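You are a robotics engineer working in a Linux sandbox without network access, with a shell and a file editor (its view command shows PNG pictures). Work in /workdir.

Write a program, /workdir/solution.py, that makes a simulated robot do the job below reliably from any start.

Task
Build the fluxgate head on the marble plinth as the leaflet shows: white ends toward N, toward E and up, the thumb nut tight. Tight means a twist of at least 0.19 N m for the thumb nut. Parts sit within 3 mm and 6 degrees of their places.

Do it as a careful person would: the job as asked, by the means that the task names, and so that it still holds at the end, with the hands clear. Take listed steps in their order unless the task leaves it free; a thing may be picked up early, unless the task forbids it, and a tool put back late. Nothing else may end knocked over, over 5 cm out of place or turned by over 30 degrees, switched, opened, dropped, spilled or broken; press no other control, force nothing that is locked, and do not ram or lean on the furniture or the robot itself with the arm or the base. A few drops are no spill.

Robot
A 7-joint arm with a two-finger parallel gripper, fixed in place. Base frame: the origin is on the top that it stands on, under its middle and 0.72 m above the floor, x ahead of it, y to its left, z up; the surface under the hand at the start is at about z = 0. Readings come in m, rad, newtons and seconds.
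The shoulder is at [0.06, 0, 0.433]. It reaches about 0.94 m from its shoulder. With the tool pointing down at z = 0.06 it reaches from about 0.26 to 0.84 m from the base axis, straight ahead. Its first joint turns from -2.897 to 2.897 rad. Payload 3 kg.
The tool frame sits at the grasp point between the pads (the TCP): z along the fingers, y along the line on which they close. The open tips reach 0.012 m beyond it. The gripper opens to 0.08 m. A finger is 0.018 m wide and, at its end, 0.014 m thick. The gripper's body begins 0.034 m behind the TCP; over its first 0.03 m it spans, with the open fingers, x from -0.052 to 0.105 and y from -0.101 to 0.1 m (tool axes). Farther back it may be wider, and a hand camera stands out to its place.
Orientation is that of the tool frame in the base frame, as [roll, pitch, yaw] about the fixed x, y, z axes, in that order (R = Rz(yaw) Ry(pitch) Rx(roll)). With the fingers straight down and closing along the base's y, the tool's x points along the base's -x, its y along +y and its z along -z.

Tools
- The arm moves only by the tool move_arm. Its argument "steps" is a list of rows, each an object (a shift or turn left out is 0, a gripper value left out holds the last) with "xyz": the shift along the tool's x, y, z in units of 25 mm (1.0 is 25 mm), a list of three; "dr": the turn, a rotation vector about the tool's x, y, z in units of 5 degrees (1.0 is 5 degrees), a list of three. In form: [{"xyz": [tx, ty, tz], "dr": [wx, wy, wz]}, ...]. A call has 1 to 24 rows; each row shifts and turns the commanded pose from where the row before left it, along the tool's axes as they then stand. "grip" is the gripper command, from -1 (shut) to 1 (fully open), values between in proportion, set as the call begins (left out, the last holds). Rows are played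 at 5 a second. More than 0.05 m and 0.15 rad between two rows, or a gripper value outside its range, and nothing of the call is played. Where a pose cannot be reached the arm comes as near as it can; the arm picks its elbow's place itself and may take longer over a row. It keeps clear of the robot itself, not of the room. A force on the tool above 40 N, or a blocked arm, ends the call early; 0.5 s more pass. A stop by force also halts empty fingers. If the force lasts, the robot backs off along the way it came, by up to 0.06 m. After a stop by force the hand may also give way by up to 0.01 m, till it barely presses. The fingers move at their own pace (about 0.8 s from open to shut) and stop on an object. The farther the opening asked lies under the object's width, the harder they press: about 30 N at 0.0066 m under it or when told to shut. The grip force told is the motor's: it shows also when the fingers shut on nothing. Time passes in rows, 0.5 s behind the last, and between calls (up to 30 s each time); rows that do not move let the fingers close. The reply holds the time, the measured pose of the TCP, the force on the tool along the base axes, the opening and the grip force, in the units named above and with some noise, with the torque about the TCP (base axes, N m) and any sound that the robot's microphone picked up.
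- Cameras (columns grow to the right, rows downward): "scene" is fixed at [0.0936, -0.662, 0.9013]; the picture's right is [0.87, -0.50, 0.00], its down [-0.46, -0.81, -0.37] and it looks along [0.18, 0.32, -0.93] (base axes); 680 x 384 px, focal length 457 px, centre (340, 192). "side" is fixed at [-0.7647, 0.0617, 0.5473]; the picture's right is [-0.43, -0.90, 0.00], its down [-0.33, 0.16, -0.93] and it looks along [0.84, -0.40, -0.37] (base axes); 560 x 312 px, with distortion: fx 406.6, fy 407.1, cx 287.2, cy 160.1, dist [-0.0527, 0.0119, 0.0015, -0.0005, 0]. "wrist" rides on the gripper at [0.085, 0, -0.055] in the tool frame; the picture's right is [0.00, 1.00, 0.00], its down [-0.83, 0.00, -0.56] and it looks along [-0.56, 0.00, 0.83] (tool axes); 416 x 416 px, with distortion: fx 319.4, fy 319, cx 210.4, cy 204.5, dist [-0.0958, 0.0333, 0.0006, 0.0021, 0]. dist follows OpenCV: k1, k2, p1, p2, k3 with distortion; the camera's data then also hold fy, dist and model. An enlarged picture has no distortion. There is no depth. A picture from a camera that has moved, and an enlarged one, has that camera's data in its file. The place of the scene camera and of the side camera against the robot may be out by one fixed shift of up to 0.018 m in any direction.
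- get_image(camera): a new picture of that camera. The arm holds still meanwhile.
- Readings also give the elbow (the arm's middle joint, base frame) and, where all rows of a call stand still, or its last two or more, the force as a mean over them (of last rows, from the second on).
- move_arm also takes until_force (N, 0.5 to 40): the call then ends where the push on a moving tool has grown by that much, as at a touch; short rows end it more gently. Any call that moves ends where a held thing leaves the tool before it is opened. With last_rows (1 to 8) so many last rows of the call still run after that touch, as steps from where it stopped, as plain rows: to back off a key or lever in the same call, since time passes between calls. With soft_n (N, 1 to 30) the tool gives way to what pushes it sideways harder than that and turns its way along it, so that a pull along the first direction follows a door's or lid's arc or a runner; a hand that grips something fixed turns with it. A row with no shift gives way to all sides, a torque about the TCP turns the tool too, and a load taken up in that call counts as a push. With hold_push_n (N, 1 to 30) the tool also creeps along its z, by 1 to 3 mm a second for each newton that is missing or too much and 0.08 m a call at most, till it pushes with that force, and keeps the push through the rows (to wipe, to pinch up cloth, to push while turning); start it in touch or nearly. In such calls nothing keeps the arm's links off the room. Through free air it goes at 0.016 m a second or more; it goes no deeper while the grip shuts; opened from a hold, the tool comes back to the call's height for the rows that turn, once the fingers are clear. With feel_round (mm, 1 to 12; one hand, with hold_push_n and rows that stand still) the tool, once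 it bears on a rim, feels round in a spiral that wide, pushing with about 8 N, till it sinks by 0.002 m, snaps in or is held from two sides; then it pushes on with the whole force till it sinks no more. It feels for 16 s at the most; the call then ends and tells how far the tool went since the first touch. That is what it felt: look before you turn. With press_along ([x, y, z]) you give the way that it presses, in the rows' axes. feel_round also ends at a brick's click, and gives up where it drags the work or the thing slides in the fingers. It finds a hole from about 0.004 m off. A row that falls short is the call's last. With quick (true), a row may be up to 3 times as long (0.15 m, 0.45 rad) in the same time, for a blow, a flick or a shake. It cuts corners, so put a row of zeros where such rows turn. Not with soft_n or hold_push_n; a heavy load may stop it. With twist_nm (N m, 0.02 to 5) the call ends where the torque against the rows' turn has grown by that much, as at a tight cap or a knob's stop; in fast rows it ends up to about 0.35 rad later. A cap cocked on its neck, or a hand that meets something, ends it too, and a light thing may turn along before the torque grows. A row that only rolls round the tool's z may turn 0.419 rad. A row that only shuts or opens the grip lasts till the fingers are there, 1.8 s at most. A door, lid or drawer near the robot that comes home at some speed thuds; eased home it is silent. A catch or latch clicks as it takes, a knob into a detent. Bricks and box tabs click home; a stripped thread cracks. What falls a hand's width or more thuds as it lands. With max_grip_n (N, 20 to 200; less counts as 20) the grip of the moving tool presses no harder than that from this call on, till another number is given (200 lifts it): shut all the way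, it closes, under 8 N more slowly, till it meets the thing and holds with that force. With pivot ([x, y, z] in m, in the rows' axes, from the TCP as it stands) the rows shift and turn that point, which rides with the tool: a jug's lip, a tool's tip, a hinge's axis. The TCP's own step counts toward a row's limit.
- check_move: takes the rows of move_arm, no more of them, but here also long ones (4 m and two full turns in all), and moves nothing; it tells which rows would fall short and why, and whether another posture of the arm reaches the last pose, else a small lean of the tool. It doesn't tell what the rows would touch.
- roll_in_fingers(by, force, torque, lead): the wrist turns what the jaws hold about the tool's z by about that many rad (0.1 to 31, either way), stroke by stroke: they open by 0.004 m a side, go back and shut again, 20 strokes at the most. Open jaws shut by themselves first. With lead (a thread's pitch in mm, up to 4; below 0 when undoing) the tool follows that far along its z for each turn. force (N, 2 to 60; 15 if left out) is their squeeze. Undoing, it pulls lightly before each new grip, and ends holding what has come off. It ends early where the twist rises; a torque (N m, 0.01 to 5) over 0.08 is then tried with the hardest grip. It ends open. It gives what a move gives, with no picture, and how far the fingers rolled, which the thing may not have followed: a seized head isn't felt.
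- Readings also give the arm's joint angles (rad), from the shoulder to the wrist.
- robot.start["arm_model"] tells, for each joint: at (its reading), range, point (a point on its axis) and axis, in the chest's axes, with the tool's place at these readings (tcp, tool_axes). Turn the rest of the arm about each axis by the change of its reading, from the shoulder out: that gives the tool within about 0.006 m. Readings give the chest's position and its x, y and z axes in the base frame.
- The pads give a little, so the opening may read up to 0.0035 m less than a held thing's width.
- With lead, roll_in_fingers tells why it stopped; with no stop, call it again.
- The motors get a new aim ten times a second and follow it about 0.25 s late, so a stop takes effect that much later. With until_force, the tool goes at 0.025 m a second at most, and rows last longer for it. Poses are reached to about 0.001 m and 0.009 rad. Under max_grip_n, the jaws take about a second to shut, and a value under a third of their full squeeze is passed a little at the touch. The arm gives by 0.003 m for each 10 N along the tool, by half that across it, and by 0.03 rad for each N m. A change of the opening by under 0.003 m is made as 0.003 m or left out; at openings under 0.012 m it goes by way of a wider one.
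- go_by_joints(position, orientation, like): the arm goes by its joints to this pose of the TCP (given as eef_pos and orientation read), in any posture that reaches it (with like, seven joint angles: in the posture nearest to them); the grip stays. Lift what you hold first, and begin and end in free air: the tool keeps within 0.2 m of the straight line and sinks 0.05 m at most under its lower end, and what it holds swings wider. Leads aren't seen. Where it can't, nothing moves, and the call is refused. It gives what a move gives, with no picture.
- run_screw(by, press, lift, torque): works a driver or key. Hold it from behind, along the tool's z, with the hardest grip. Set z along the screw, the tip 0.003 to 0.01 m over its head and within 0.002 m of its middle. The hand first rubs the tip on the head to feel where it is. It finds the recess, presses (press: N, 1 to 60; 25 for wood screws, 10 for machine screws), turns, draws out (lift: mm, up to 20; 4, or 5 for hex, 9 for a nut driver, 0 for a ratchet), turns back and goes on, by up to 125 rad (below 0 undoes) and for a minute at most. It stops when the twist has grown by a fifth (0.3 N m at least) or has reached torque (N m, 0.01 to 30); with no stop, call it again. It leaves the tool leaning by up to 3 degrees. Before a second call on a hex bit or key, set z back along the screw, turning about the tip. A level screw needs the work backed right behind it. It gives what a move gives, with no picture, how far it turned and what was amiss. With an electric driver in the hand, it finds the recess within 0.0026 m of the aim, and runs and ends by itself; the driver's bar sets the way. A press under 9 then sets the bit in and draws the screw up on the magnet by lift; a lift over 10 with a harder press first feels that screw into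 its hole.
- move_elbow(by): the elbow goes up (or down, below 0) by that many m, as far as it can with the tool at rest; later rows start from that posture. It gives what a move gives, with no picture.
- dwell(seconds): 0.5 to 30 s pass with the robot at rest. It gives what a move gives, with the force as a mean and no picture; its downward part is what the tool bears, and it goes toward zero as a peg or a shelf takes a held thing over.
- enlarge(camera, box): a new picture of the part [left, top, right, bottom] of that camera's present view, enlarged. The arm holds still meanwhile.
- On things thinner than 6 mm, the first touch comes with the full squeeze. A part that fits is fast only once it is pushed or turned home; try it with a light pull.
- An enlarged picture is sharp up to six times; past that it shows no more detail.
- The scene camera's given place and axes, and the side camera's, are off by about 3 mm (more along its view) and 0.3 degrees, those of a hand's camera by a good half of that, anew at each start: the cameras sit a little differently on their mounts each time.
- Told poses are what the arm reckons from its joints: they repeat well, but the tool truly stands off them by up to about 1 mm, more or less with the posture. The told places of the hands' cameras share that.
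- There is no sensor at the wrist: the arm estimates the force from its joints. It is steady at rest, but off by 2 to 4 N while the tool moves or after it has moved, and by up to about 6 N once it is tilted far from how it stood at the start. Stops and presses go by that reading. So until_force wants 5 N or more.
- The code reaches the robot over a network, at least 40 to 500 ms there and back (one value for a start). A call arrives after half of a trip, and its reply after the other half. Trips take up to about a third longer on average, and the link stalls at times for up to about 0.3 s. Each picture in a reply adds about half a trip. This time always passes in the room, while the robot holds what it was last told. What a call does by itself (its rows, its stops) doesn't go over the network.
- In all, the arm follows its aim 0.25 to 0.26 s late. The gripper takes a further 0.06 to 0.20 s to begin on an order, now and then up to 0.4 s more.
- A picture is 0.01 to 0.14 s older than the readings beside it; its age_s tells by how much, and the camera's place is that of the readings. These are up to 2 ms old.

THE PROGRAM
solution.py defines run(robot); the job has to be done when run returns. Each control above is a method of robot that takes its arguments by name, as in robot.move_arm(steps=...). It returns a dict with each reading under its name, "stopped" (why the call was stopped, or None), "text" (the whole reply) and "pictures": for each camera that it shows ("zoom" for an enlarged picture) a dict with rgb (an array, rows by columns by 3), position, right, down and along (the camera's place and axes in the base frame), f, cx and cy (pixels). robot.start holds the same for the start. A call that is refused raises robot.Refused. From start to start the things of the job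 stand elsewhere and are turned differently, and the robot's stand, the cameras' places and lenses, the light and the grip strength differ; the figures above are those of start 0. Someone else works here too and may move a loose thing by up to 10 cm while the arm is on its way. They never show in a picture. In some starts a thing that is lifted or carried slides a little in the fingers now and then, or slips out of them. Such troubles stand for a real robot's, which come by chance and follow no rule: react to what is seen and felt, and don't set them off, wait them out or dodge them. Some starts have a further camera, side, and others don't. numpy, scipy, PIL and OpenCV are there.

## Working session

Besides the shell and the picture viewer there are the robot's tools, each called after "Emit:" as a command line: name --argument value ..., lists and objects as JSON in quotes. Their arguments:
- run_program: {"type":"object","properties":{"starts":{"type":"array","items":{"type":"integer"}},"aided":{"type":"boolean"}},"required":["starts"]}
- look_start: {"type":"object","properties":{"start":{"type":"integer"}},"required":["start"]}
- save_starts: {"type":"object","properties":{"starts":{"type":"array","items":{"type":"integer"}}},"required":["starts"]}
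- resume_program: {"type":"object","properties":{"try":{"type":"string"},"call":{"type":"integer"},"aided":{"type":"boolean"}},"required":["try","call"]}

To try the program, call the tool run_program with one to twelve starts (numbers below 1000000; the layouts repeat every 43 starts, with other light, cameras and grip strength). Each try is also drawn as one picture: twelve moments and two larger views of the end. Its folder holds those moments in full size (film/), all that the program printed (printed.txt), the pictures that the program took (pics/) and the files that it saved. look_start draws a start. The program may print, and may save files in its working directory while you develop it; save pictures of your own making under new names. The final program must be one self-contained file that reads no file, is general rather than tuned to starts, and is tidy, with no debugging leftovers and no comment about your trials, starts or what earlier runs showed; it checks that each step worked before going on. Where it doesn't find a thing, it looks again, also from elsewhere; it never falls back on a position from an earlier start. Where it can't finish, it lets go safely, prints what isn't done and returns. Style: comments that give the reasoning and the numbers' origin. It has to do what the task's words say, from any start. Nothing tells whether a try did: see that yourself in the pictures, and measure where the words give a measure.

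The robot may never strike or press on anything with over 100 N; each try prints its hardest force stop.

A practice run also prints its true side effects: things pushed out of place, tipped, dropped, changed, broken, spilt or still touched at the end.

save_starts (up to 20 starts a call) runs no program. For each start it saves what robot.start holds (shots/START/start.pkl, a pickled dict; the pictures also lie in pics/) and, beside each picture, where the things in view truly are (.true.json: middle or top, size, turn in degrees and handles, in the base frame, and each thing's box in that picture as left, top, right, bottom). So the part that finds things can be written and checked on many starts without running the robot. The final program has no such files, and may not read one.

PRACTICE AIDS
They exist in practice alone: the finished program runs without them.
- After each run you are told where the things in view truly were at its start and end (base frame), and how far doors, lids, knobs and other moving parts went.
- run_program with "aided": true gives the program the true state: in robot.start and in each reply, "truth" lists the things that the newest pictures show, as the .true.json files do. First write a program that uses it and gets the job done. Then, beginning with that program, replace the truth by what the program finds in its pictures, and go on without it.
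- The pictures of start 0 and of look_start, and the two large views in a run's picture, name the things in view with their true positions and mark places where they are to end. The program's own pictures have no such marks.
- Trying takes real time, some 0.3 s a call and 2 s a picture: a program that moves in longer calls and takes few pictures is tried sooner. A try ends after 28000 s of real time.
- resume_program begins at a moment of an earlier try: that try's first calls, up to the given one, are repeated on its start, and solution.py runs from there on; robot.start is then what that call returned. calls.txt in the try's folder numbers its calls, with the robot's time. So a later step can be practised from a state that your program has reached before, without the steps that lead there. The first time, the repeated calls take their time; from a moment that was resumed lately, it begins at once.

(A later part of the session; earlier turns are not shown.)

```bash
cd /workdir && cat src/d_plan.py
```

```text
# ---------------------------------------------------------------- planning

SHAPES = {'plinth': PLINTH, 'block': BLOCK, 'rest': REST, 'table': TABLE, **PARTS,
          'leaflet': LEAFLET, 'wall': WALL, 'stand': STAND}
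FURNITURE = ('leaflet', 'wall')
ROUND = ('blue sensor', 'thumb nut')        # about their z

HOVER = 0.075       # the camera has a part in the middle of its picture from this far back
POISE = 0.026       # from this far back the fingertips are just clear of any part
TRAVEL = 0.16       # the fingertips then pass 28 mm over the finished head
# How far over its seat each part is still 4 mm clear of what takes it.
ENTRY = {'red sensor': 0.013, 'green sensor': 0.013, 'blue sensor': 0.036, 'clamp strap': 0.047, 'thumb nut': 0.017}
FIRST_TURN = 1.5    # rad: the nut is turned so far onto its thread before the fingers first open
REGRIP = 3          # having to lay a part down and grip it anew costs like a lean of 45 degrees

# How each part can lie on the bare table, the handiest way first.
LIES = {'red sensor': [frame(0.008 * UP)], 'green sensor': [frame(0.008 * UP)],
        'blue sensor': [SAME, frame(0.008 * UP, (0, np.pi / 2, 0))], 'clamp strap': [SAME], 'thumb nut': [SAME]}

Grip = namedtuple('Grip', 'cost tool opening width held')
Load = namedtuple('Load', 'name width held')        # held: the part's pose in the tool frame


def upright(name, pose):
    """Whether it is a round part on end, which is the same from all sides."""
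    return name in ROUND and abs(pose[2, 2]) > 0.95


def holds(name, pose):
    """Where the fingers can take a part: (cost, yaws, point, width, fingertips' level) in the base frame."""
    if upright(name, pose):
        # High on the rod, to end over its socket; on the nut's disc, to end over the strap.
        spots = [(0, (0, 0, 66), 16, 11) if name == 'blue sensor' else (0, (0, 0, 8.5), 25.8, 5.5)]
    elif name == 'blue sensor':
        spots = [(abs(z - 66) / 15, (0, 0, z), 14.3 if 28 < z < 54 else 16, 6.5) for z in (66, 52, 38, 24, 10)]
    elif name == 'thumb nut':
        spots = [(0, (0, 0, 8.5), 25.8, 9)]
    elif name == 'clamp strap':
        # The strap ends on the green sensor, so no fingertip may stand out under it.
        # A deeper hold serves only to fetch it.
        spots = [(abs(x) / 15 + extra, (x, 0, 4.5), 26 + x / 12, below) for x in (0, -20, 20, -44, 44)
                 for extra, below in ((0, 3.7), (1, 10), (2, 16.5))]
    else:
        spots = [(abs(x) / 15, (x, 0, 0), 15.7 if abs(x) > 30 else 14.1, 6.5) for x in (0, -12, 12, -22, 22, -41, 41)]
    along = np.arctan2(*pose[1::-1, 2 if name in ROUND else 0])
    yaws = all_round(24) if upright(name, pose) else along + all_round(2)
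    points = apply(pose, np.array([spot[1] for spot in spots]) * MM)
    bottom = apply(pose, PARTS[name].corners)[:, 2].min()
    found = [(cost, yaws, point, width * MM, point[2] - below * MM)
             for (cost, _, width, below), point in zip(spots, points)]
    if name == 'blue sensor' and abs(pose[2, 2]) < 0.05:        # by its ends, should it have rolled against something
        found += [(4, yaws + np.pi / 2, points[2] + apply(flat(0, 0, along), (0, aside * MM, 0)), 76 * MM, bottom + MM)
                  for aside in (0, 5, -5)]
    return [(*hold, max(level, min(bottom, 0.004) + MM)) for *hold, level in found]


def both_ways(*degrees):
    return np.unique([degrees, np.negative(degrees)]) * DEG


def grips(name, pose, heading=0.0):
    """The ways to take a part, the plainest first, and of equals the one nearest to a heading.

    The hand may lean along the pads (pitch) or across them (roll). It may also come
    askew onto a long part, which then turns to the pads as they close.
    """
    def price(yaw, pitch, roll, skew):
        cost = (abs(pitch) / 15 + abs(roll) / 4 + abs(skew) / 10) / DEG
        if name in ROUND and pose[2, 2] < 0.95:     # fallen over: the farther the hand can right it the better
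            cost += angle(-pointing_down(yaw, pitch)[:3, 2], pose[:3, 2]) / (4 * DEG)
        return cost

    lying_long = name != 'thumb nut' and not upright(name, pose)
    leans = list(itertools.product(both_ways(0, 6, 12, 24, 35, 45),
                                   both_ways(0, 8, 18, 28) if name == 'clamp strap' else both_ways(0, 8),
                                   both_ways(0, 10, 20, 30, 45, 60) if lying_long else both_ways(0)))
    ways = [(cost + price(yaw, *lean), yaw, *lean, *hold)
            for cost, yaws, *hold in holds(name, pose) for yaw in yaws for lean in leans]
    for cost, yaw, pitch, roll, skew, point, width, level in sorted(
            ways, key=lambda way: way[0] - 0.07 * math.cos(way[1] - heading)):
        tool = pointing_down(yaw, pitch, roll)
        # 7 mm of air at each pad, but 3 mm in a roll, which takes the lower finger toward the table.
        span = width / np.cos(skew) + 0.018 * abs(np.tan(skew))
        opening = min(round(span + (0.006 if roll else 0.014), 3), 0.08)
        way = tool[2, :3] * (1, 0, 1) / norm(tool[2, 0:3:2])            # upward, along the pads
        lowest = -np.abs(tool[2, :3]) @ (0.009, opening / 2 + 0.014, TIP)
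        rise = (level - lowest - point[2]) / (way @ tool[2, :3])
        cover = np.abs(way) @ (0.009, 0, TIP) - rise                    # of the pads beyond the part's middle
        # Askew, the pads' edges touch first. One that comes onto the part's end squeezes it out.
        edge = norm(point - apply(pose, PARTS[name].middle)) + (0.009 + width / 2 * abs(np.sin(skew))) / np.cos(skew)
        flank = min(PARTS[name].radius, 0.048) + 0.005
        if 3 * MM < cover < 12 * MM and span < 0.077 and (skew == 0 or edge < flank):
            tool[:3, 3] = point + tool[:3, :3] @ way * rise
            turned = frame(point) @ flat(0, 0, skew) @ frame(-point) @ tool
            yield Grip(cost, turned, opening, width, inv(tool) @ pose)


def spins(name):
    """The turns that leave a part's place as it is."""
    return [flat(0, 0, yaw * DEG) for yaw in (range(0, 360, 15) if name in ROUND else (0,))]


class Planner:
    """Chooses grips and ways that the arm reaches and that touch nothing else."""

    def __init__(self, arm, places):
        self.arm, self.chain, self.places = arm, arm.chain, places
        self.barred = []    # grips and berths that failed: the tool's pose, and by what turn another has to differ

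    def things(self, *but):
        return [(SHAPES[name], pose) for name, pose in self.places.items() if name not in but]

    def only(self, *names):
        return [(SHAPES[name], pose) for name, pose in self.places.items() if name in names]

    def hand_gap(self, tool, opening, name=None, load=None):
        """The room round the hand, less 3 mm for its body and 8 mm toward the furniture, which is known less well.

        The fingers come near things only by feel, and may touch the named part. A load counts as part of the hand.
        """
        fingers, body = apply(tool, finger_skin(round(opening, 3))), apply(tool, HAND_SKIN)
        carried = apply(tool @ load.held, PARTS[load.name].skin) if load else np.empty((0, 3))
        gap = clearance(self.things(*FURNITURE), body, 0.003)
        if gap > 0:
            gap = clearance(self.only(*FURNITURE), np.vstack([carried, body]), 0.008, gap)
        if gap > 0:
            gap = clearance(self.things(name), np.vstack([carried, fingers]), 0, gap)
        return gap

    def arm_gap(self, joints):
        return clearance(self.things('stand'), *self.chain.balls(joints))

    def follow(self, path, opening, name=None, load=None):
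        """The postures at a path's corners, or None if the arm cannot follow it freely.

        The elbow stays straight up unless a joint would then come near its limit.
        """
        if (not self.chain.spans(path[0]) or self.hand_gap(path[0], opening, name, load) <= 0
                or any(self.hand_gap(pose, opening, name, load) <= 0 for pose in stations(path, 0.015, 0.15))):
            return None
        best = 0.0, None
        for swivel in (0, 0.4, -0.4, 0.8, -0.8):
            joints, postures = self.chain.guess(path[0], swivel), []
            for pose in path:
                joints = self.chain.solve(pose, joints)
                if joints is None or self.arm_gap(joints) <= 0:
                    break
                postures.append(joints)
            else:
                slack = min(map(self.chain.slack, postures))
                if slack > best[0] + (0.05 if best[1] else 0):
                    best = slack, postures
            if best[0] > 0.12:
                break
        return best[1]

    def aloft(self, pose, height=0.0):
        """The pose lifted to a height, and shifted to where the arm is neither folded nor stretched.

        The wrist is 0.21 m behind the TCP and 0.088 m nearer the base; the elbow has room to
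        spare while it is 0.235 to 0.69 m from the shoulder. On high it gets 0.2 rad of room,
        for the robot would ease a folded elbow by swinging it aside, maybe toward the wall.
        """
        pose = raised(pose, max(height - pose[2, 3], 0))
        *across, up = apply(pose, (0, 0, -0.21)) - self.chain.shoulder
        least, most = 0.088 + np.sqrt(np.maximum(np.square((0.28 if height else 0.235, 0.69)) - up ** 2, 0))
        return frame(np.r_[across, 0] * (np.clip(norm(across), least, most) / norm(across) - 1)) @ pose

    def approach(self, tool):
        """The way out from a grip for the empty hand, up to where it looks at the part."""
        return [tool, backed(tool, POISE), self.aloft(backed(tool, HOVER))]

    def lift(self, tool):
        """The way out with a part: straight up first, and farther from the block or the plinth, which have holes."""
        rise = 0.05 if tool[2, 3] > 0.045 else 0.02
        return [tool, raised(tool, rise), self.aloft(backed(raised(tool, rise), HOVER - rise))]

    def entrance(self, tool, name):
        """The way out from a berth, up to where the hand looks at it."""
        return [tool, raised(tool, ENTRY[name]), self.aloft(raised(tool, ENTRY[name] + 0.05))]

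    def strain(self, path, opening, name):
        """What it costs to have the tool at the start of a path and leave by it; None if that cannot be done."""
        if any(near(path[0], tool, 0.006, turn) for tool, turn in self.barred):
            return None
        postures = self.follow([*path, self.aloft(path[-1], TRAVEL)], opening, name)
        if postures is None:
            return None
        tight = max(0.0, 1 - min(map(self.chain.slack, postures)) / 0.3)
        return 2 * tight ** 3 + 2 * abs(postures[0][2]) + 0.1 * abs(postures[0][6] - self.arm.joints[6])

    def berths(self, load, place):
        """(cost, tool pose) for each free way of holding the load at a place, the cheapest first."""
        found = []
        for spin in spins(load.name):
            tool = place @ spin @ inv(load.held)
            if tool[2, 2] < -0.5:
                cost = self.strain(self.entrance(tool, load.name), load.width + 0.005, load.name)
                if cost is not None:
                    found.append((cost, tool))
        return sorted(found, key=lambda berth: berth[0])

    def seatings(self, load):
        """The berths at the load's seat. The nut has to lie on the tool's z, and the wrist needs room to turn it."""
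        seat = self.places['plinth'] @ SEATS[load.name]
        if load.name == 'clamp strap' and abs(inv(load.held)[0, 3]) > 0.025:
            return []       # the far hole would be out of sight, and give way unfelt if it missed
        if load.name != 'thumb nut':
            return self.berths(load, seat)
        if load.held[2, 2] > -np.cos(4 * DEG) or norm(apply(load.held, 0.0085 * UP)[:2]) > 3 * MM:
            return []
        return [(cost, tool) for cost, tool in self.berths(load, seat)
                if self.follow([tool, tool @ flat(0, 0, FIRST_TURN)], load.width, load.name)]

    def effort(self, name, grip):
        """What it costs to take a grip and lift the part; None if that cannot be done."""
        def room(pose):
            points = apply(pose, PARTS[name].skin)
            return min(clearance(self.things(name, 'table', 'block', 'rest'), points),
                       clearance(self.only(*FURNITURE), points, 0.008))

        cost = self.strain(self.approach(grip.tool), grip.opening, name)
        if cost is None or room(grip.tool @ grip.held) < min(0.003, room(self.places[name]) - 1e-4):
            return None         # out of reach, or the part would turn into something
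        if self.strain(self.lift(grip.tool), grip.width, name) is None:
            return None
        gap = clearance(self.things(name, 'table'), apply(grip.tool, HAND_SKIN))
        return grip.cost + cost + max(0.0, 2 - gap / 0.01)      # under 20 mm of room count against it

    def choose(self, name):
        """The best grip, or None."""
        best, seatable = (np.inf, None), {}
        # In some postures the robot keeps the hand 45 mm off its own body, so grips that fail again and again move out.
        failures = sum(near(self.places[name], tool, 0.1) for tool, _ in self.barred)
        room = np.clip(0.015 * (failures - 1), 0, 0.045)
        for grip in grips(name, self.places[name], yaw_of(self.arm.pose)):
            if grip.cost > best[0] - 0.2:
                break
            key = tuple(np.round(grip.held[:3, 2:] if name in ROUND else grip.held[:3], 3).ravel())
            if (seatable.get(key) == [] and grip.cost + REGRIP > best[0]
                    or clearance(self.only('stand'), apply(grip.tool, HAND_SKIN)) < room):
                continue
            cost = self.effort(name, grip)
            if cost is None or cost > best[0]:
                continue
            if key not in seatable:
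                seatable[key] = self.seatings(Load(name, grip.width, grip.held))
            cost += seatable[key][0][0] if seatable[key] else REGRIP
            if cost < best[0]:
                best = cost, grip
        return best[1]

    def drag(self, name):
        """A way to draw a part into the open under the shut fingertips: the tool's pose on it, and the shift."""
        pose, others = self.places[name], self.things(name, 'table')
        points = apply(pose, PARTS[name].skin)

        def room(shift):
            return clearance(others, points + shift + 0.002 * UP, cap=0.1)

        # A round part on its side rolls at half the fingertips' pace, and has left them behind after 24 mm.
        rolls = name in ROUND and not upright(name, pose)
        least = min(room(0), 0.003) - MM
        ways = [way for way in ring(1, 0, 16) if all(room(way * far) > least for far in (0.015, 0.03))]
        topples = name == 'blue sensor' and not rolls
        for way in [] if topples else sorted(ways, key=lambda way: -room(way * 0.04))[:5]:
            shift = way * 0.024 / max(norm(np.cross(way, pose[:3, 2])) * rolls, 0.5)
            for pitch, (_, _, point, *_), yaw in itertools.product(
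                    np.array([0, 6, 12, 24]) * DEG, holds(name, pose), all_round(24)):
                top = points[norm((points - point)[:, :2], axis=1) < 0.015, 2].max()
                tool = pointing_down(yaw, -pitch)
                tool[:3, 3] = (*point[:2], top) - 0.003 * way - apply(tool, (0.009 * np.sign(pitch), 0, TIP))
                over = raised(tool, 0.004)      # the last bit is by feel
                if (self.strain(self.approach(over), 0, name) is not None
                        and self.strain([over, *self.approach(frame(shift) @ over)], 0, name) is not None):
                    return tool, shift
        raise Setback(f'the hand cannot get at the {name}')

    def layby(self, load):
        """A berth on the bare table, if possible one from which a plain grip takes the load to its seat."""
        name, here = load.name, self.arm.pose[:3, 3]
        # The table's top reaches well beyond this stretch in front of the leaflet, where the parts lie.
        spots = apply(self.places['leaflet'], box(np.arange(-0.25, 0.31, 0.04), np.arange(-0.44, -0.16, 0.04), (0,)))
        awkward = np.abs(norm(spots[:, :2] - self.chain.shoulder[:2], axis=1) - 0.48)
        spots = [spot for spot in spots[np.argsort(norm(spots - here, axis=1) + 2 * awkward)]
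                 if clearance(self.things('table'), spot[None] + 0.01 * UP, cap=0.1) > PARTS[name].radius + 0.02][:20]
        yaws = yaw_of(self.arm.pose @ load.held) + np.array([0, 30, -30, 60, -60, 90, -90, 140, -140]) * DEG
        found = []
        for lie, spot in itertools.product(LIES[name], spots):
            for yaw in yaws[:1] if upright(name, lie) else yaws:
                place = flat(*spot[:2], yaw) @ frame(-apply(lie, PARTS[name].middle) * (1, 1, 0)) @ lie
                # After a deep hold the fingertips reach the table first, and the part falls the last millimetres.
                tips = apply(place @ inv(load.held), finger_skin(round(load.width + 0.005, 3)))[:, 2].min()
                for cost, tool in self.berths(load, raised(place, 0 if name in ROUND else max(0.0005 - tips, 0)))[:1]:
                    _, plainest = next(itertools.groupby(grips(name, place), key=lambda grip: grip.cost))
                    if not any(self.strain(self.approach(grip.tool), grip.opening, name) is not None
                               and self.seatings(Load(name, grip.width, grip.held)) for grip in plainest):
                        cost += REGRIP
                    if cost < 0.8:      # the elbow need not swing aside for it
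                        return tool
                    found.append((cost, tool))
        return min(found, key=lambda berth: berth[0])[1] if found else self.tipping(load, spots)

    def tipping(self, load, spots):
        """A berth for a load that cannot be laid flat: as nearly upright as may be, to tip the rest by itself.

        Near the table the hand can turn through 75 degrees, so a nut that is upside down comes onto its edge first.
        """
        name, width, held = load
        points = np.vstack([apply(held, PARTS[name].corners), finger_skin(round(width + 0.005, 3))])
        pitches = sorted(np.arange(-45, 61, 3) * DEG, key=lambda pitch: -(pointing_down(0, pitch) @ held)[2, 2])
        yaws = yaw_of(self.arm.pose) + np.array([0, 45, -45, 90, -90, 135, -135, 180]) * DEG
        for pitch, spot, yaw in itertools.product(pitches, spots, yaws):
            tool = pointing_down(yaw, pitch)
            tool[:3, 3] = spot + UP * (0.0005 - apply(tool, points)[:, 2].min())
            if self.strain(self.entrance(tool, name), width + 0.005, name) is not None:
                return tool
        raise Setback(f'there is no place to lay the {name} down')

    def route(self, way, opening, name=None, load=None):
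        """How to get to the outer end of a way: the pose to rise to, then the postures to swing through.

        If rising does not get the hand past the furniture, the arm swings to the right and turns it in the open.
        """
        def free(start, end):
            return all(min(self.hand_gap(self.chain.place(joints)[0], opening, name, load), self.arm_gap(joints)) > 0
                       for joints in np.linspace(start, end, 25)[1:])

        here = self.arm.pose
        hang = here[2, 3] - apply(here @ load.held, PARTS[load.name].corners)[:, 2].min() if load else 0
        for aside, extra in itertools.product((0, 0.3, 0.6), (0, 0.06, 0.12, 0.2)):
            height = TRAVEL + max(hang - 0.02, 0) + extra
            up = self.aloft(here, height)
            start = self.chain.solve(up, self.arm.joints, slack=-0.2)       # the robot's own elbow may do better
            down = self.follow([*way, self.aloft(way[-1], height)], opening, name)
            if start is not None and down is not None:
                detour = [joints - aside * np.eye(7)[0] for joints in (start, down[-1]) if aside]
                if all(map(free, [start, *detour], [*detour, down[-1]])):
                    return up, [*detour, down[-1]], down[-2]
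        self.barred.append((way[0], 30 * DEG))
        raise Setback('there is no free way for the arm')
```

```bash
cd /workdir && sed -n 1,340p src/e_job.py
```

```text
# ---------------------------------------------------------------- the job

# What to look for: a shape, its pose over the table and the part's pose on it. At first the
# blue sensor stands in its block, and the strap lies on its rest. A fallen nut may lie on its disc.
FLIP = frame(0.017 * UP, (np.pi, 0, 0))     # turns the nut over about the middle of its disc
SIGNS = {name: [(PARTS[name], lie, SAME) for lie in lies] for name, lies in LIES.items()}
SIGNS['blue sensor'].insert(0, (BLOCK, SAME, frame(0.005 * UP)))
SIGNS['clamp strap'].insert(0, (PARTS['clamp strap'], frame(0.014 * UP), SAME))
SIGNS['thumb nut'].append((PARTS['thumb nut'], frame(-0.004 * UP), FLIP))
HOLDERS = {'blue sensor': 'block', 'clamp strap': 'rest'}

# More plays for a fit. The pads leave a part free only along their faces.
IN_HAND = (3 * MM, 0.4 * MM, 2 * MM, 0.015, 0.06, 0.015)
IN_SEAT = (3 * MM,) * 3 + (0.06,) * 3
ANYHOW = (0.02,) * 3 + (0.3,) * 3
# Shares of an outline that lie on edges. A wrong pose can still have one whole side in place,
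# which is half of it; glints and shadows may cost the true pose a fifth.
CLEAR, SURE = 0.6, 0.8
TIGHT = 0.19        # N m, as the task asks
TWIST = 0.3         # N m: what the nut gets if the grip allows, for a turning wrist reads only to about 0.1 N m


def holder(name, pose):
    """The place of the holder that a part's pose speaks for, if any."""
    if name == 'blue sensor' and pose[2, 2] > 0.98 and abs(pose[2, 3] - 0.005) < 0.0025:
        return {'block': flat(*pose[:2, 3], 0)}
    if name == 'clamp strap' and pose[2, 2] > 0.995 and abs(pose[2, 3] - 0.014) < 0.003:
        return {'rest': flat(*pose[:2, 3], yaw_of(pose)) @ frame((0.002, 0, 0))}
    return {}


def top_up(name, pose):
    """A bar is the same after a quarter roll, the strap after half a roll: of these poses, the most upright."""
    middle = PARTS[name].middle
    rolls = all_round(1 if name in ROUND else 2 if name == 'clamp strap' else 4)
    return max((pose @ frame(middle, (roll, 0, 0)) @ frame(-middle) for roll in rolls), key=lambda same: same[2, 2])


def marks_toward(eye, pose, pivot=0.0):
    """A round part turned till its marks face a camera: about its axis, or about a line so far along its x."""
    return pose @ flat(pivot, 0, np.arctan2(*-apply(inv(pose), eye)[1::-1])) @ flat(-pivot, 0, 0)


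def tumbles(name):
    """How a part may lie after a fall: the turns that its marks can tell apart, and those that only its outline can."""
    def tilts(*degrees):
        return [frame(turn=(0, tilt * DEG, 0)) for tilt in degrees]

    if name == 'thumb nut':
        turns, variants = headings([0]), [*tilts(0, 180), *headings(all_round(6), *tilts(35, 90))]
    elif name == 'blue sensor':
        turns, variants = headings(all_round(48), *tilts(*range(0, 151, 10))), [SAME]
    else:
        turns = headings(all_round(48), *tilts(*range(-50, 51, 10)))
        variants = headings(all_round(2 if name == 'clamp strap' else 1),
                            *[frame(turn=(roll * DEG, 0, 0)) for roll in (0, 25, -25, 50, -50)])
    return turns, [frame(PARTS[name].middle) @ variant @ frame(-PARTS[name].middle) for variant in variants]


class Eye:
    """The hand's camera."""

    def __init__(self, arm):
        self.arm = arm
        self.wide = View(arm.robot.start['pictures']['wrist'])
        self.place = inv(arm.pose) @ self.wide.told
        self.mount = SAME

    def view(self, points=None, margin=0.01):
        """A picture without distortion: the whole view, or the part of it round some points."""
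        size = self.wide.size
        low, side = np.zeros(2), size
        if points is not None:
            camera = self.arm.pose @ self.place
            pixels = self.wide.project(points, camera)
            pad = margin * self.wide.f / norm(points.mean(0) - camera[:3, 3])
            side = np.clip(np.ptp(pixels, axis=0).max() + 2 * pad, size / 5, size)
            low = np.clip((pixels.min(0) + pixels.max(0) - side) / 2, 0, size - side)
        reply = self.arm.robot.enlarge(camera='wrist', box=[int(n) for n in (*low, *(low + side))])
        return View(reply['pictures']['zoom'], self.mount, [(hand_shape(self.arm.opening), self.arm.pose)])

    def facing(self, point, distance, yaw, pitch=0.0):
        """The tool's pose that has a point in the middle of the picture."""
        tool = pointing_down(yaw, pitch)
        return frame(point - apply(tool @ self.place, distance * UP)) @ tool


class Job:
    def __init__(self, robot):
        self.robot = robot
        self.arm = Arm(robot)
        self.eye = Eye(self.arm)
        self.places = {'table': SAME, 'stand': SAME}
        self.planner = Planner(self.arm, self.places)
        self.scene_mount = SAME
        self.load = None
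        self.seated = []        # the parts that are in their seats
        self.falls = {}         # where the hand was when it lost a part

    # ------------------------------------------------------------ getting about

    def travel(self, way, opening=None, name=None):
        """Takes the hand to the outer end of a way."""
        goal, opening = way[-1], opening or self.arm.opening
        if near(self.arm.pose, goal, 0.03, 0.2):
            return self.arm.move(goal)
        up, postures, last = self.planner.route(way, opening, name, self.load)
        if not near(self.arm.pose, up, 0.005):
            self.arm.move(up)
        for posture in postures:
            if np.abs(posture - last).max() > 0.02:
                self.arm.swing(posture)
        self.arm.swing(last, goal)

    def look_at(self, point, distance, yaws, pitch=0.0):
        """Takes the hand's camera over a point, at the first of the tool's yaws that can be had. Tells if one could.

        Where the arm would be stretched or folded, the hand leans to keep the point in sight.
        """
        def off(pose):
            return max(norm((self.planner.aloft(pose, TRAVEL) - pose)[:2, 3]), 0.03)

        axis = apply(flat(0, 0, self.arm.chain.bearing(point)), (0, DEG, 0))
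        for yaw in yaws:
            pose = min((frame(point, axis * lean) @ frame(-point) @ self.eye.facing(point, distance, yaw, pitch)
                        for lean in (0, -10, 10, -20, 20, -30)), key=off)
            try:
                self.travel([self.planner.aloft(pose, TRAVEL)])
            except Setback:
                continue
            self.arm.rest()
            return True
        return False

    def circle(self, point):
        """Pictures of a point from three sides, as far as the arm gets there."""
        for turns in ((180, 160, 200), (80, 100, 60, 120), (280, 260, 240)):
            if self.look_at(point, 0.23, self.arm.chain.bearing(point) + np.array(turns) * DEG):
                yield self.eye.view()

    def overviews(self, scene=True):
        """Pictures of the whole work: the scene camera's, then the hand's from several sides."""
        def toward(turn):
            return flat(*self.arm.chain.shoulder[:2], max(bearing + turn * DEG, -150 * DEG))

        camera = View(self.robot.start['pictures']['scene']).pose
        bearing = self.arm.chain.bearing(self.places['plinth'][:3, 3] if 'plinth' in self.places
                                         else camera[:3, 3] - camera[:3, 2] * camera[2, 3] / camera[2, 2])
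        if scene:
            # The arm steps aside to the right, over open floor; wall and leaflet are to the left.
            self.travel([toward(-80) @ frame((0.42, 0, 0.34)) @ pointing_down(np.pi)])
            yield View(self.robot.get_image(camera='scene')['pictures']['scene'], self.scene_mount)
        for turn, radius in itertools.product((0, -30, 25), (0.4, 0.65, 0.25)):
            if self.look_at(apply(toward(turn), (radius, 0, 0)), 0.42,
                            [yaw_of(toward(turn)) + (np.pi if radius > 0.3 else np.pi / 2)], 15 * DEG):
                yield self.eye.view()

    def outlooks(self, point):
        """Pictures toward the back of the table, from high over a point."""
        for pitch, turn in itertools.product((-15, -3), (90, 120, 60, 150)):
            yaw = self.arm.chain.bearing(point) + turn * DEG
            if self.look_at(apply(flat(*point[:2], yaw), (0.33, 0, 0.1)), 0.55, [yaw + np.pi], pitch * DEG):
                yield self.eye.view()

    # ------------------------------------------------------------ seeing

    def others(self, *but):
        """What may hide a thing or stand behind it."""
        things = self.planner.things('table', 'wall', *but)
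        if self.load and self.load.name not in but:
            things.append((PARTS[self.load.name], self.arm.pose @ self.load.held))
        return things

    def survey(self):
        """Finds the plinth and the leaflet, calibrates the cameras, and notes where the parts seem to be."""
        self.spot_plinth(View(self.robot.start['pictures']['scene']))
        scene, rough = self.overlook()
        glance = self.find_leaflet(scene)
        for _ in range(4):
            views, before = self.calibrate(), rough
            plinth = self.places['plinth']
            scene, rough = self.overlook()
            if views and near(before, rough, 8 * MM):       # else someone has moved it meanwhile
                break
        else:
            raise Stuck('the plinth could not be measured')
        # The scene camera is off by as much as the plinth is in its picture.
        shift = frame((plinth[:3, 3] - rough[:3, 3]) * (1, 1, 0))
        scene.pose = shift @ scene.pose
        if not scene.hand:
            self.scene_mount = inv(scene.told) @ scene.pose
        self.places['plinth'] = plinth
        views += [scene, glance] if glance.hand else [scene]
        leaflet = (SAME if glance.hand else shift) @ self.places['leaflet']
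        leaflet = fit(views, LEAFLET, leaflet, self.others('leaflet'), reaches=(12, 8, 5))[0]
        self.places.update(leaflet=leaflet, wall=leaflet)
        for view in itertools.chain([scene], self.overviews(scene=False)):
            self.spot_parts(view)
            if all(name in self.places for name in PARTS):
                break

    def overlook(self):
        """A picture that shows the plinth, and the plinth's place in it."""
        for view in self.overviews():
            if self.spot_plinth(view):
                return view, self.places['plinth']
        raise Stuck('the plinth was not found')

    def find_leaflet(self, overview):
        """Notes the leaflet, which the arm has to keep clear of. Gives the picture that shows it best."""
        plinth, turns = self.places['plinth'][:3, 3], headings(all_round(120))
        best = 0.7, None        # a match that is off by one of its panels still has many marks in place
        for view in itertools.chain([overview], self.outlooks(plinth)):
            for score, pose in search([view], LEAFLET.marks, turns, plinth, 0.55, [(STAND, SAME)], 0.008):
                if score > best[0] and apply(inv(pose), plinth)[1] < -0.15:      # it faces the plinth
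                    best = score, view
                    self.places.update(leaflet=pose, wall=pose)
            if best[0] > 0.82:
                break
        if best[1] is None:
            raise Stuck('the leaflet was not found')
        return best[1]

    def spot_plinth(self, view, known=False):
        """Seeks the plinth in a picture, and tells whether it is there.

        Once known it is sought only near its old heading, for half of it looks much the same after a quarter turn.
        """
        marks, yaws, others = PLINTH.marks, all_round(72), self.others('plinth', *self.seated)
        if known:
            yaws = yaw_of(self.places['plinth']) + np.arange(-40, 41, 4) * DEG
        for name in self.seated[-1:]:       # the topmost part's marks, for those that the parts cover
            marks = [(look, apply(SEATS[name], points)) for look, points in PARTS[name].marks] + marks[-4:]
        for score, guess in search([view], marks, headings(yaws), self.arm.chain.shoulder, 0.8, others)[:2]:
            on_it = [(PARTS[name], guess @ SEATS[name]) for name in self.seated]
            pose, share, _ = fit([view], PLINTH, guess, others + on_it, reaches=(6, 4, 3, 2, 1.5))
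            if share > CLEAR and (known or score > 0.55):
                self.put_plinth(pose)
                return True
        return False

    def spot_parts(self, view):
        """Notes the loose parts that an overview shows beyond doubt, with nearly all of their marks in place."""
        for name in PARTS:
            if name not in self.seated:
                for score, pose in self.candidates(name, view, self.places['plinth'][:3, 3], 0.5)[:1]:
                    if score > 0.85:
                        self.put(name, pose)

    def calibrate(self):
        """The plinth seen from three sides gives both its place and the camera's true mount. Gives the pictures."""
        views = list(self.circle(apply(self.places['plinth'], 0.05 * UP)))
        if len(views) < 2 or not self.spot_plinth(views[0], known=True):
            return []
        level = flat(*self.places['plinth'][:2, 3], yaw_of(self.places['plinth']))
        plinth, share, mount = fit(views, PLINTH, level, reaches=(5, 3, 2, 1.2, 0.8), mount=SAME)
        if share < CLEAR:
            return []
        self.places['plinth'], self.eye.mount = plinth, mount
        return views

    def sight_plinth(self, views):
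        """Measures the plinth anew; if it is not where it was, finds it again."""
        old = self.places['plinth']
        pose, share, _ = fit(views, PLINTH, flat(*old[:2, 3], yaw_of(old)), self.others('plinth'))
        if share < CLEAR:
            for view in itertools.chain(views[:1], self.overviews(scene=not self.load)):
                if self.spot_plinth(view, known=True):
                    break
            raise Setback('the plinth was not where it had been')
        self.put_plinth(pose)

    def put_plinth(self, pose):
        """Notes the plinth's place; what is already on it goes along."""
        self.places['plinth'] = pose
        self.places.update({name: pose @ SEATS[name] for name in self.seated})

    def put(self, name, pose):
        pose = top_up(name, pose)
        self.places.update({name: pose, **holder(name, pose)})

    def candidates(self, name, view, around, reach):
        """(likeness, pose) of what may be the part in a picture, the likeliest first."""
        others, found = self.others(name, HOLDERS.get(name)), []
        for rank, (shape, lie, offset) in enumerate(SIGNS[name]):
            yaws = all_round(1 if shape is BLOCK else 12 if upright(name, lie) else 72)
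            for score, pose in search([view], shape.marks, headings(yaws, lie), around, reach, others)[:2]:
                if shape is PARTS['blue sensor'] and upright(name, lie):        # the rod stands behind its marks
                    pose = marks_toward(view.eye, pose, -5.5 * MM)
                found.append((score - 0.03 * rank, pose @ offset))
        return sorted(found, key=lambda candidate: -candidate[0])

    def match(self, name, views, guesses, play):
        """Notes the part at the guess that fits best, of near equals the first, and tells whether any fits."""
        shape, best, least = PARTS[name], None, CLEAR
        for guess in guesses:
            under = holder(name, guess)
            others = self.others(name, *under) + [(SHAPES[key], pose) for key, pose in under.items()]
            pose, share, _ = fit(views, shape, guess, others, play)
            if share > least and apply(pose, shape.corners)[:, 2].min() > -2 * MM:
                best, least = pose, share + 0.03
                if share > SURE and len(views) == 1 and name != 'thumb nut':    # that looks much the same upside down
                    break
        self.places.pop(name, None)
        if best is not None:
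            self.put(name, best)
        return name in self.places

    def sight(self, name):
        """Measures a part that the hand is over. Tells whether it was there."""
        self.arm.rest()
        shape, old = PARTS[name], self.places[name]
        for reach in (0.025, 0.16):
            view = self.eye.view(apply(old, shape.corners) if reach < 0.1 else None, reach)
            found = self.candidates(name, view, apply(old, shape.middle), reach + shape.radius / 2)
            if self.match(name, [view], [old] + [pose for score, pose in found[:3] if score > 0.7], ON_TABLE):
                return True
        return False

    def examine(self, name, point):
        """Seeks a part that may lie anyhow near a point, also on other things. Tells whether it is there."""
        self.places.pop(name, None)
        self.arm.open_to(0.08)      # out of the camera's way
        views = list(self.circle(point))
        if len(views) < 2:
            return False
        turns, variants = tumbles(name)
        heights = np.arange(0.008, 0.12, 0.004)     # from the table to the top of the head
        found = search(views, PARTS[name].marks, turns, point, 0.12, self.others(name), 0.004, heights)
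        plain = [pose for view in views for score, pose in self.candidates(name, view, point, 0.12)[:1] if score > 0.7]
        there = self.match(name, views, plain + [pose @ variant for _, pose in found for variant in variants], ANYHOW)
        for key in HOLDERS.values():
            if key in self.places and norm(self.places[key][:3, 3] - point) < 0.12:
                self.sight_holder(key, views)
        return there

    def sight_holder(self, name, views):
        """Measures the block or the rest anew, for a falling part may have shifted it."""
```

```bash
cd /workdir && sed -n 340,660p src/e_job.py
```

```text
        """Measures the block or the rest anew, for a falling part may have shifted it."""
        shape, old, others = SHAPES[name], self.places[name], self.others(name)
        marks = [mark for mark in shape.marks if mark[0] != 'white']
        found = search(views, marks, headings(all_round(48)), old[:3, 3], 0.07, others)
        guesses = [old] + [pose for _, pose in found[:1]]
        pose, share, _ = max((fit(views, shape, guess, others) for guess in guesses), key=lambda result: result[1])
        if share > CLEAR:
            self.places[name] = pose

    def find(self, name):
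        """Looks over the whole work anew, and examines what may be the part, where it fell, and the plinth."""
        for _ in range(3):
            tried = []
            for view in self.overviews():
                self.spot_plinth(view, known=True)
                self.spot_parts(view)
                plinth = apply(self.places['plinth'], 0.04 * UP)
                clues = [(0.85, self.falls.get(name, plinth)), (0.7, plinth)]
                clues += [(score, apply(pose, PARTS[name].middle))
                          for score, pose in self.candidates(name, view, plinth, 0.55)[:2]]
                for score, point in sorted(clues, key=lambda clue: -clue[0]):
                    if score > 0.6 and all(norm(point - old) > 0.06 for old in tried):
                        tried.append(point)
                        if self.examine(name, point):
                            return True
        raise Stuck(f'the {name} is nowhere to be seen')

    def sight_load(self, views):
        """Measures how the part sits in the fingers, where it may have slid or swung."""
        name, tool = self.load.name, self.arm.pose
        shape = PARTS[name]
        pose, share, _ = fit(views, shape, tool @ self.load.held, self.others(name), IN_HAND, tool)
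        guesses = [pose @ FLIP] if name == 'thumb nut' else []
        for z in range(-6, 22, 3) if share < SURE else ():      # a guess for each depth, of which the marks tell little
            slides = np.array([tool @ frame((x * MM, 0, z * MM), (0, swing * DEG, 0)) @ self.load.held
                               for x, swing in itertools.product(range(-30, 31, 3), range(-60, 61, 5))])
            guesses.append(slides[likeness(views[0], shape.marks, slides).argmax()])
        least = share + 0.08
        for guess in guesses:
            other, better, _ = fit(views, shape, guess, self.others(name), IN_HAND, tool)
            if better > max(share, least):
                pose, share = other, better
        if share < CLEAR * 0.8:
            raise Misgrip(f'the {name} does not sit square in the fingers')
        self.load = self.load._replace(held=inv(tool) @ pose)

    def seems_home(self, name):
        """Whether a part lies in its seat. One camera tells a distance along its sight only half as well."""
        shape = PARTS[name]
        views = [self.eye.view(), self.eye.view(apply(self.places[name], shape.corners))]
        self.sight_plinth(views)
        seat = self.places[name]
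        pose, share, _ = fit(views, shape, seat, self.others(name), IN_SEAT)
        self.places[name] = pose
        middle = apply(seat, shape.middle)
        off, sight = apply(pose, shape.middle) - middle, (middle - views[0].eye) / norm(middle - views[0].eye)
        axis = 2 if name in ROUND else 0
        return (share > CLEAR and norm(off - sight * (off @ sight) / 2) < 2.5 * MM
                and angle(pose[:3, axis], seat[:3, axis]) < 5 * DEG)

    def confirm(self, name):
        """Looks at a part that was put in, in doubt from other sides too. Tells whether it counts as seated."""
        self.seated.append(name)
        self.put_plinth(self.places['plinth'])
        self.arm.rest()
        heading = yaw_of(self.arm.pose)
        for turn in (0, 90, -90):
            middle = apply(self.places['plinth'] @ SEATS[name], PARTS[name].middle)
            if turn == 0 or self.look_at(middle, 0.2, heading + (turn + np.array([0, 30, -30])) * DEG):
                with suppress(Setback):
                    if self.seems_home(name):
                        return True
        self.seated.remove(name)
        return False

    # ------------------------------------------------------------ handling

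    def reach(self, name):
        """Takes the hand over a part and gives a grip on it, chosen by what the hand's camera sees there."""
        seen = False
        for _ in range(12):
            grip = self.planner.choose(name) if name in self.places else None
            if grip is None:
                seen = self.draw_out(name) if seen else self.find(name)
                continue
            way = self.planner.approach(grip.tool)
            if not near(self.arm.pose, way[2], 0.03, 0.2) or not seen:
                self.travel(way, grip.opening, name)
            if not seen:
                seen = self.sight(name)
            elif self.arm.can_follow(way[1], way[0], *self.planner.lift(grip.tool)[1:]):
                return grip
            else:
                self.planner.barred.append((grip.tool, 4 * DEG))
        raise Setback(f'the hand cannot get at the {name}')

    def draw_out(self, name):
        """Draws a part that the fingers cannot get round into the open. Tells whether it is seen there."""
        self.planner.barred.clear()
        tool, shift = self.planner.drag(name)
        point = apply(self.places[name], PARTS[name].middle) + shift
        self.arm.open_to(0)
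        self.travel(self.planner.approach(raised(tool, 0.004)), name=name)
        self.arm.creep(raised(tool, 0.007))
        if self.arm.feel(raised(tool, -0.005), force=6.0):
            self.arm.play([frame(shift) @ self.arm.pose], 3 * MM, hold_push_n=7)
        self.arm.move(*self.planner.approach(self.arm.pose)[1:], step=0.012)
        return self.examine(name, point)

    def close_in(self, name, grip):
        """Takes the open fingers down round a part. It is measured once more on the way, for it may have been moved."""
        before = self.places[name]
        self.arm.open_to(grip.opening)
        self.arm.creep(backed(grip.tool, POISE))
        if (not self.sight(name) or not near(before, self.places[name], 5 * MM)
                or angle(before[:3, 2], self.places[name][:3, 2]) > 8 * DEG):
            raise Setback(f'the {name} has moved')
        tool = frame((self.places[name][:3, 3] - before[:3, 3]) * (1, 1, 0)) @ grip.tool
        self.arm.creep(backed(tool, POISE - 0.004))
        self.arm.play([backed(tool, POISE - 0.007), tool], 3 * MM, until_force=8.0)
        if not near(self.arm.pose, tool, 2.5 * MM):
            raise Setback(f'the fingers met something on the way to the {name}')
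        return tool

    def pick(self, name):
        grip = self.reach(name)
        noted = self.places[name]
        try:
            tool = self.close_in(name, grip)
            self.arm.open_to(0)
            if not self.holds(grip.width):
                self.arm.open_to(grip.opening)
                raise Setback(f'the fingers did not close on the {name}')
        except Setback:
            # All is to be looked over again. If the part was as noted, the grip and its like are to blame.
            as_noted = near(self.places.pop(name, SAME), noted, 5 * MM)
            self.planner.barred.append((grip.tool, (30 if as_noted else 4) * DEG))
            _, poise, hover = self.planner.approach(grip.tool)
            self.arm.move(*([poise, hover] if self.arm.pose[2, 3] < poise[2, 3] else [hover]))
            raise
        # The pads centre the part along y; along x and z it lies off by as much as the hand did.
        held = frame((inv(self.arm.pose) @ tool)[:3, 3] * (1, 0, 1)) @ grip.held
        self.load = Load(name, grip.width, marks_toward(self.eye.place[:3, 3], held) if name in ROUND else held)
        del self.places[name]
        self.falls.pop(name, None)
        self.planner.barred.clear()
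        _, clear, hover = self.planner.lift(tool)
        self.arm.creep(clear)
        self.arm.move(hover, step=0.012)
        self.arm.rest()
        self.sight_load([self.eye.view(apply(self.arm.pose @ self.load.held, PARTS[name].corners), 0.02)])

    def holds(self, width):
        return -4.5 * MM < self.arm.opening - width < 3 * MM        # the pads give by up to 3.5 mm

    def release(self):
        name, width, held = self.load
        self.places[name] = self.arm.pose @ held
        self.arm.open_to(width + 0.005)
        self.load = None
        self.arm.move(*self.planner.entrance(self.arm.pose, name)[1:], step=0.012)

    def set_aside(self):
        """Lays the load on the table, as a rule to take it again in a better grip."""
        tool, name = self.planner.layby(self.load), self.load.name
        self.travel(self.planner.entrance(tool, name), self.load.width, name)
        self.arm.feel(raised(tool, ENTRY[name]), raised(tool, -0.004), force=6.0)
        self.release()
        if all(angle(self.places[name][2, :3], lie[2, :3]) > 10 * DEG for lie in LIES[name]):     # it tips or rolls
            self.examine(name, apply(self.places[name], PARTS[name].middle))

    def aim(self, tool):
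        """Measures the load and the plinth in the same pictures, and corrects the tool's berth by that."""
        name, _, held = self.load
        spot = inv(self.places['plinth']) @ tool @ held
        self.arm.rest()
        corners = np.vstack([apply(pose @ held, PARTS[name].corners) for pose in (self.arm.pose, tool)])
        views = [self.eye.view(), self.eye.view(corners)]
        self.sight_load(views)
        self.sight_plinth(views)
        aimed = self.places['plinth'] @ spot @ inv(self.load.held)
        if not near(aimed, tool, 4 * MM, 4 * DEG):
            raise Setback(f'the {name} has slid in the fingers, or the plinth has shifted')
        return aimed

    def seat(self, tool):
        """Brings the load into its seat, with the tool in the given berth; the nut only onto its thread."""
        name = self.load.name
        self.travel(self.planner.entrance(tool, name), self.load.width, name)
        tool = self.aim(tool)
        self.arm.creep(raised(tool, ENTRY[name] + 0.03), raised(tool, ENTRY[name] + 0.004))
        tool = self.aim(tool)
        self.arm.creep(raised(tool, ENTRY[name]))
        if not (self.thread(tool) if name == 'thumb nut' else self.lower(tool)):
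            self.arm.move(raised(tool, ENTRY[name]), step=0.005)
            raise Setback(f'the {name} did not go in')

    def lower(self, tool):
        """Lowers the load till it bears, and tells whether that is at the berth.

        A part that has missed its seat stays at least 4 mm higher. There the robot feels
        for the opening; the strap passes two in a row, the blue sensor and the stud.
        """
        def height():
            return self.arm.pose[2, 3] - tool[2, 3]

        for _ in range(2):
            self.arm.feel(raised(tool, height() - 0.002), raised(tool, -0.004))
            rim = height()
            if rim < 2.5 * MM or not self.holds(self.load.width):
                break
            self.arm.feel_round()
            if height() > rim - 2 * MM:
                break
            tool = raised(self.arm.pose, -height())
        return height() < 2.5 * MM and self.holds(self.load.width)

    def thread(self, tool):
        """Slides the nut down to the thread and turns it on under a light push, till it stands a light pull."""
        if not self.lower(raised(tool, THREAD)):
            return False
        self.arm.play([self.arm.pose @ flat(0, 0, FIRST_TURN)], 0.025, hold_push_n=5, max_grip_n=SQUEEZE)
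        height = self.arm.pose[2, 3]
        self.arm.feel(raised(self.arm.pose, 0.005), force=5.0)
        return self.arm.pose[2, 3] - height < 3 * MM and self.holds(self.load.width)

    def tighten(self):
        """Runs the threaded nut down, and tells whether it then stands the twist asked for."""
        # The pads are long enough to be set low, with 2 mm left for following the thread in one call.
        height = self.arm.pose[2, 3] - (THREAD - 2 * MM)
        left, self.load = 2 * np.pi * THREAD / PITCH - FIRST_TURN, None
        for _ in range(12):
            left -= self.arm.roll(np.clip(left + 2, 3, 13), TWIST)      # a call has time for 15 rad
            # The strokes tilt the hand a little, and wind up the forearm and the wrist. These get 1 rad of room.
            back = np.clip(max(self.arm.joints[4], 0) + self.arm.joints[6] + 1 - self.arm.chain.limits[6, 1], 0, 3)
            self.arm.open_to(0.04)
            square = frame((*self.arm.pose[:2, 3], height)) @ pointing_down(yaw_of(self.arm.pose) + back)
            self.arm.play([square], 2 * MM)
            # The knurl has 12 facets, and the pads bite best as they leave one. Ten nudges
            # of 3 degrees try all of a facet; two of them have to meet the twist.
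            if left < np.pi and sorted(self.arm.nudge(3 * DEG) for _ in range(10))[-2] >= TIGHT:
                return True
        return False

    # ------------------------------------------------------------ the steps

    def take_stock(self):
        """After a setback: notes whether the load is gone, and then takes the fingers up."""
        self.arm.rest()
        if self.load and not self.holds(self.load.width):
            self.falls[self.load.name] = self.arm.pose[:3, 3] * (1, 1, 0) + 0.03 * UP
            self.load = None
            self.arm.play([raised(self.arm.pose, 0.03)], 0.01)

    def install(self, name):
        """Puts a part in, going back a step for whatever does not work. The nut is only started on its thread."""
        troubles = 0        # with the present grip
        for _ in range(30):
            try:
                if not self.load:
                    troubles = 0
                    self.pick(name)
                berths = self.planner.seatings(self.load) if troubles < 3 else []
                if not berths:
                    self.set_aside()
                    continue
                self.seat(berths[0][1])
                if name == 'thumb nut':
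                    return
                self.release()
                if self.confirm(name):
                    return
                print(f'Once more: the {name} is not in its seat.')
            except (Setback, self.robot.Refused) as setback:
                print(f'Once more: {setback}.')
                troubles += 3 if isinstance(setback, Misgrip) else 1
                self.take_stock()
        raise Stuck(f'the {name} could not be put in')

    def build(self):
        self.survey()
        for name in PARTS:
            self.install(name)
        if not self.tighten():
            raise Stuck('the thumb nut did not come tight')
        self.arm.move(*self.planner.entrance(self.arm.pose, 'thumb nut')[1:], step=0.012)
        if not self.confirm('thumb nut'):
            raise Stuck('the thumb nut is not seen at its place')

    def withdraw(self):
        """Lets go of what is still held, and takes the hand well clear."""
        self.take_stock()
        if self.load:
            with suppress(Setback):
                self.set_aside()
            self.take_stock()
        if self.load:       # it is set down on whatever is under it
            self.arm.feel(raised(self.arm.pose, -self.arm.pose[2, 3]), force=6.0)
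        if self.arm.reply['finger_force'] > 5:
            self.arm.open_to(self.arm.opening + 0.012)
        out = raised(self.arm.pose, np.clip(TRAVEL - self.arm.pose[2, 3], 0, 0.03))
        self.arm.play([out, self.planner.aloft(out, TRAVEL + 0.04)], 0.015)


def run(robot):
    job = Job(robot)
    try:
        job.build()
    except Exception as reason:     # whatever it is, the hand has to let go and get clear
        print(f'Stopped: {reason}.')
    with suppress(Stuck, robot.Refused):
        job.withdraw()
    missing = [name for name in PARTS if name not in job.seated]
    print(f'Not done: {", ".join(missing)}.' if missing else 'The head is built and the thumb nut is tight.')
```

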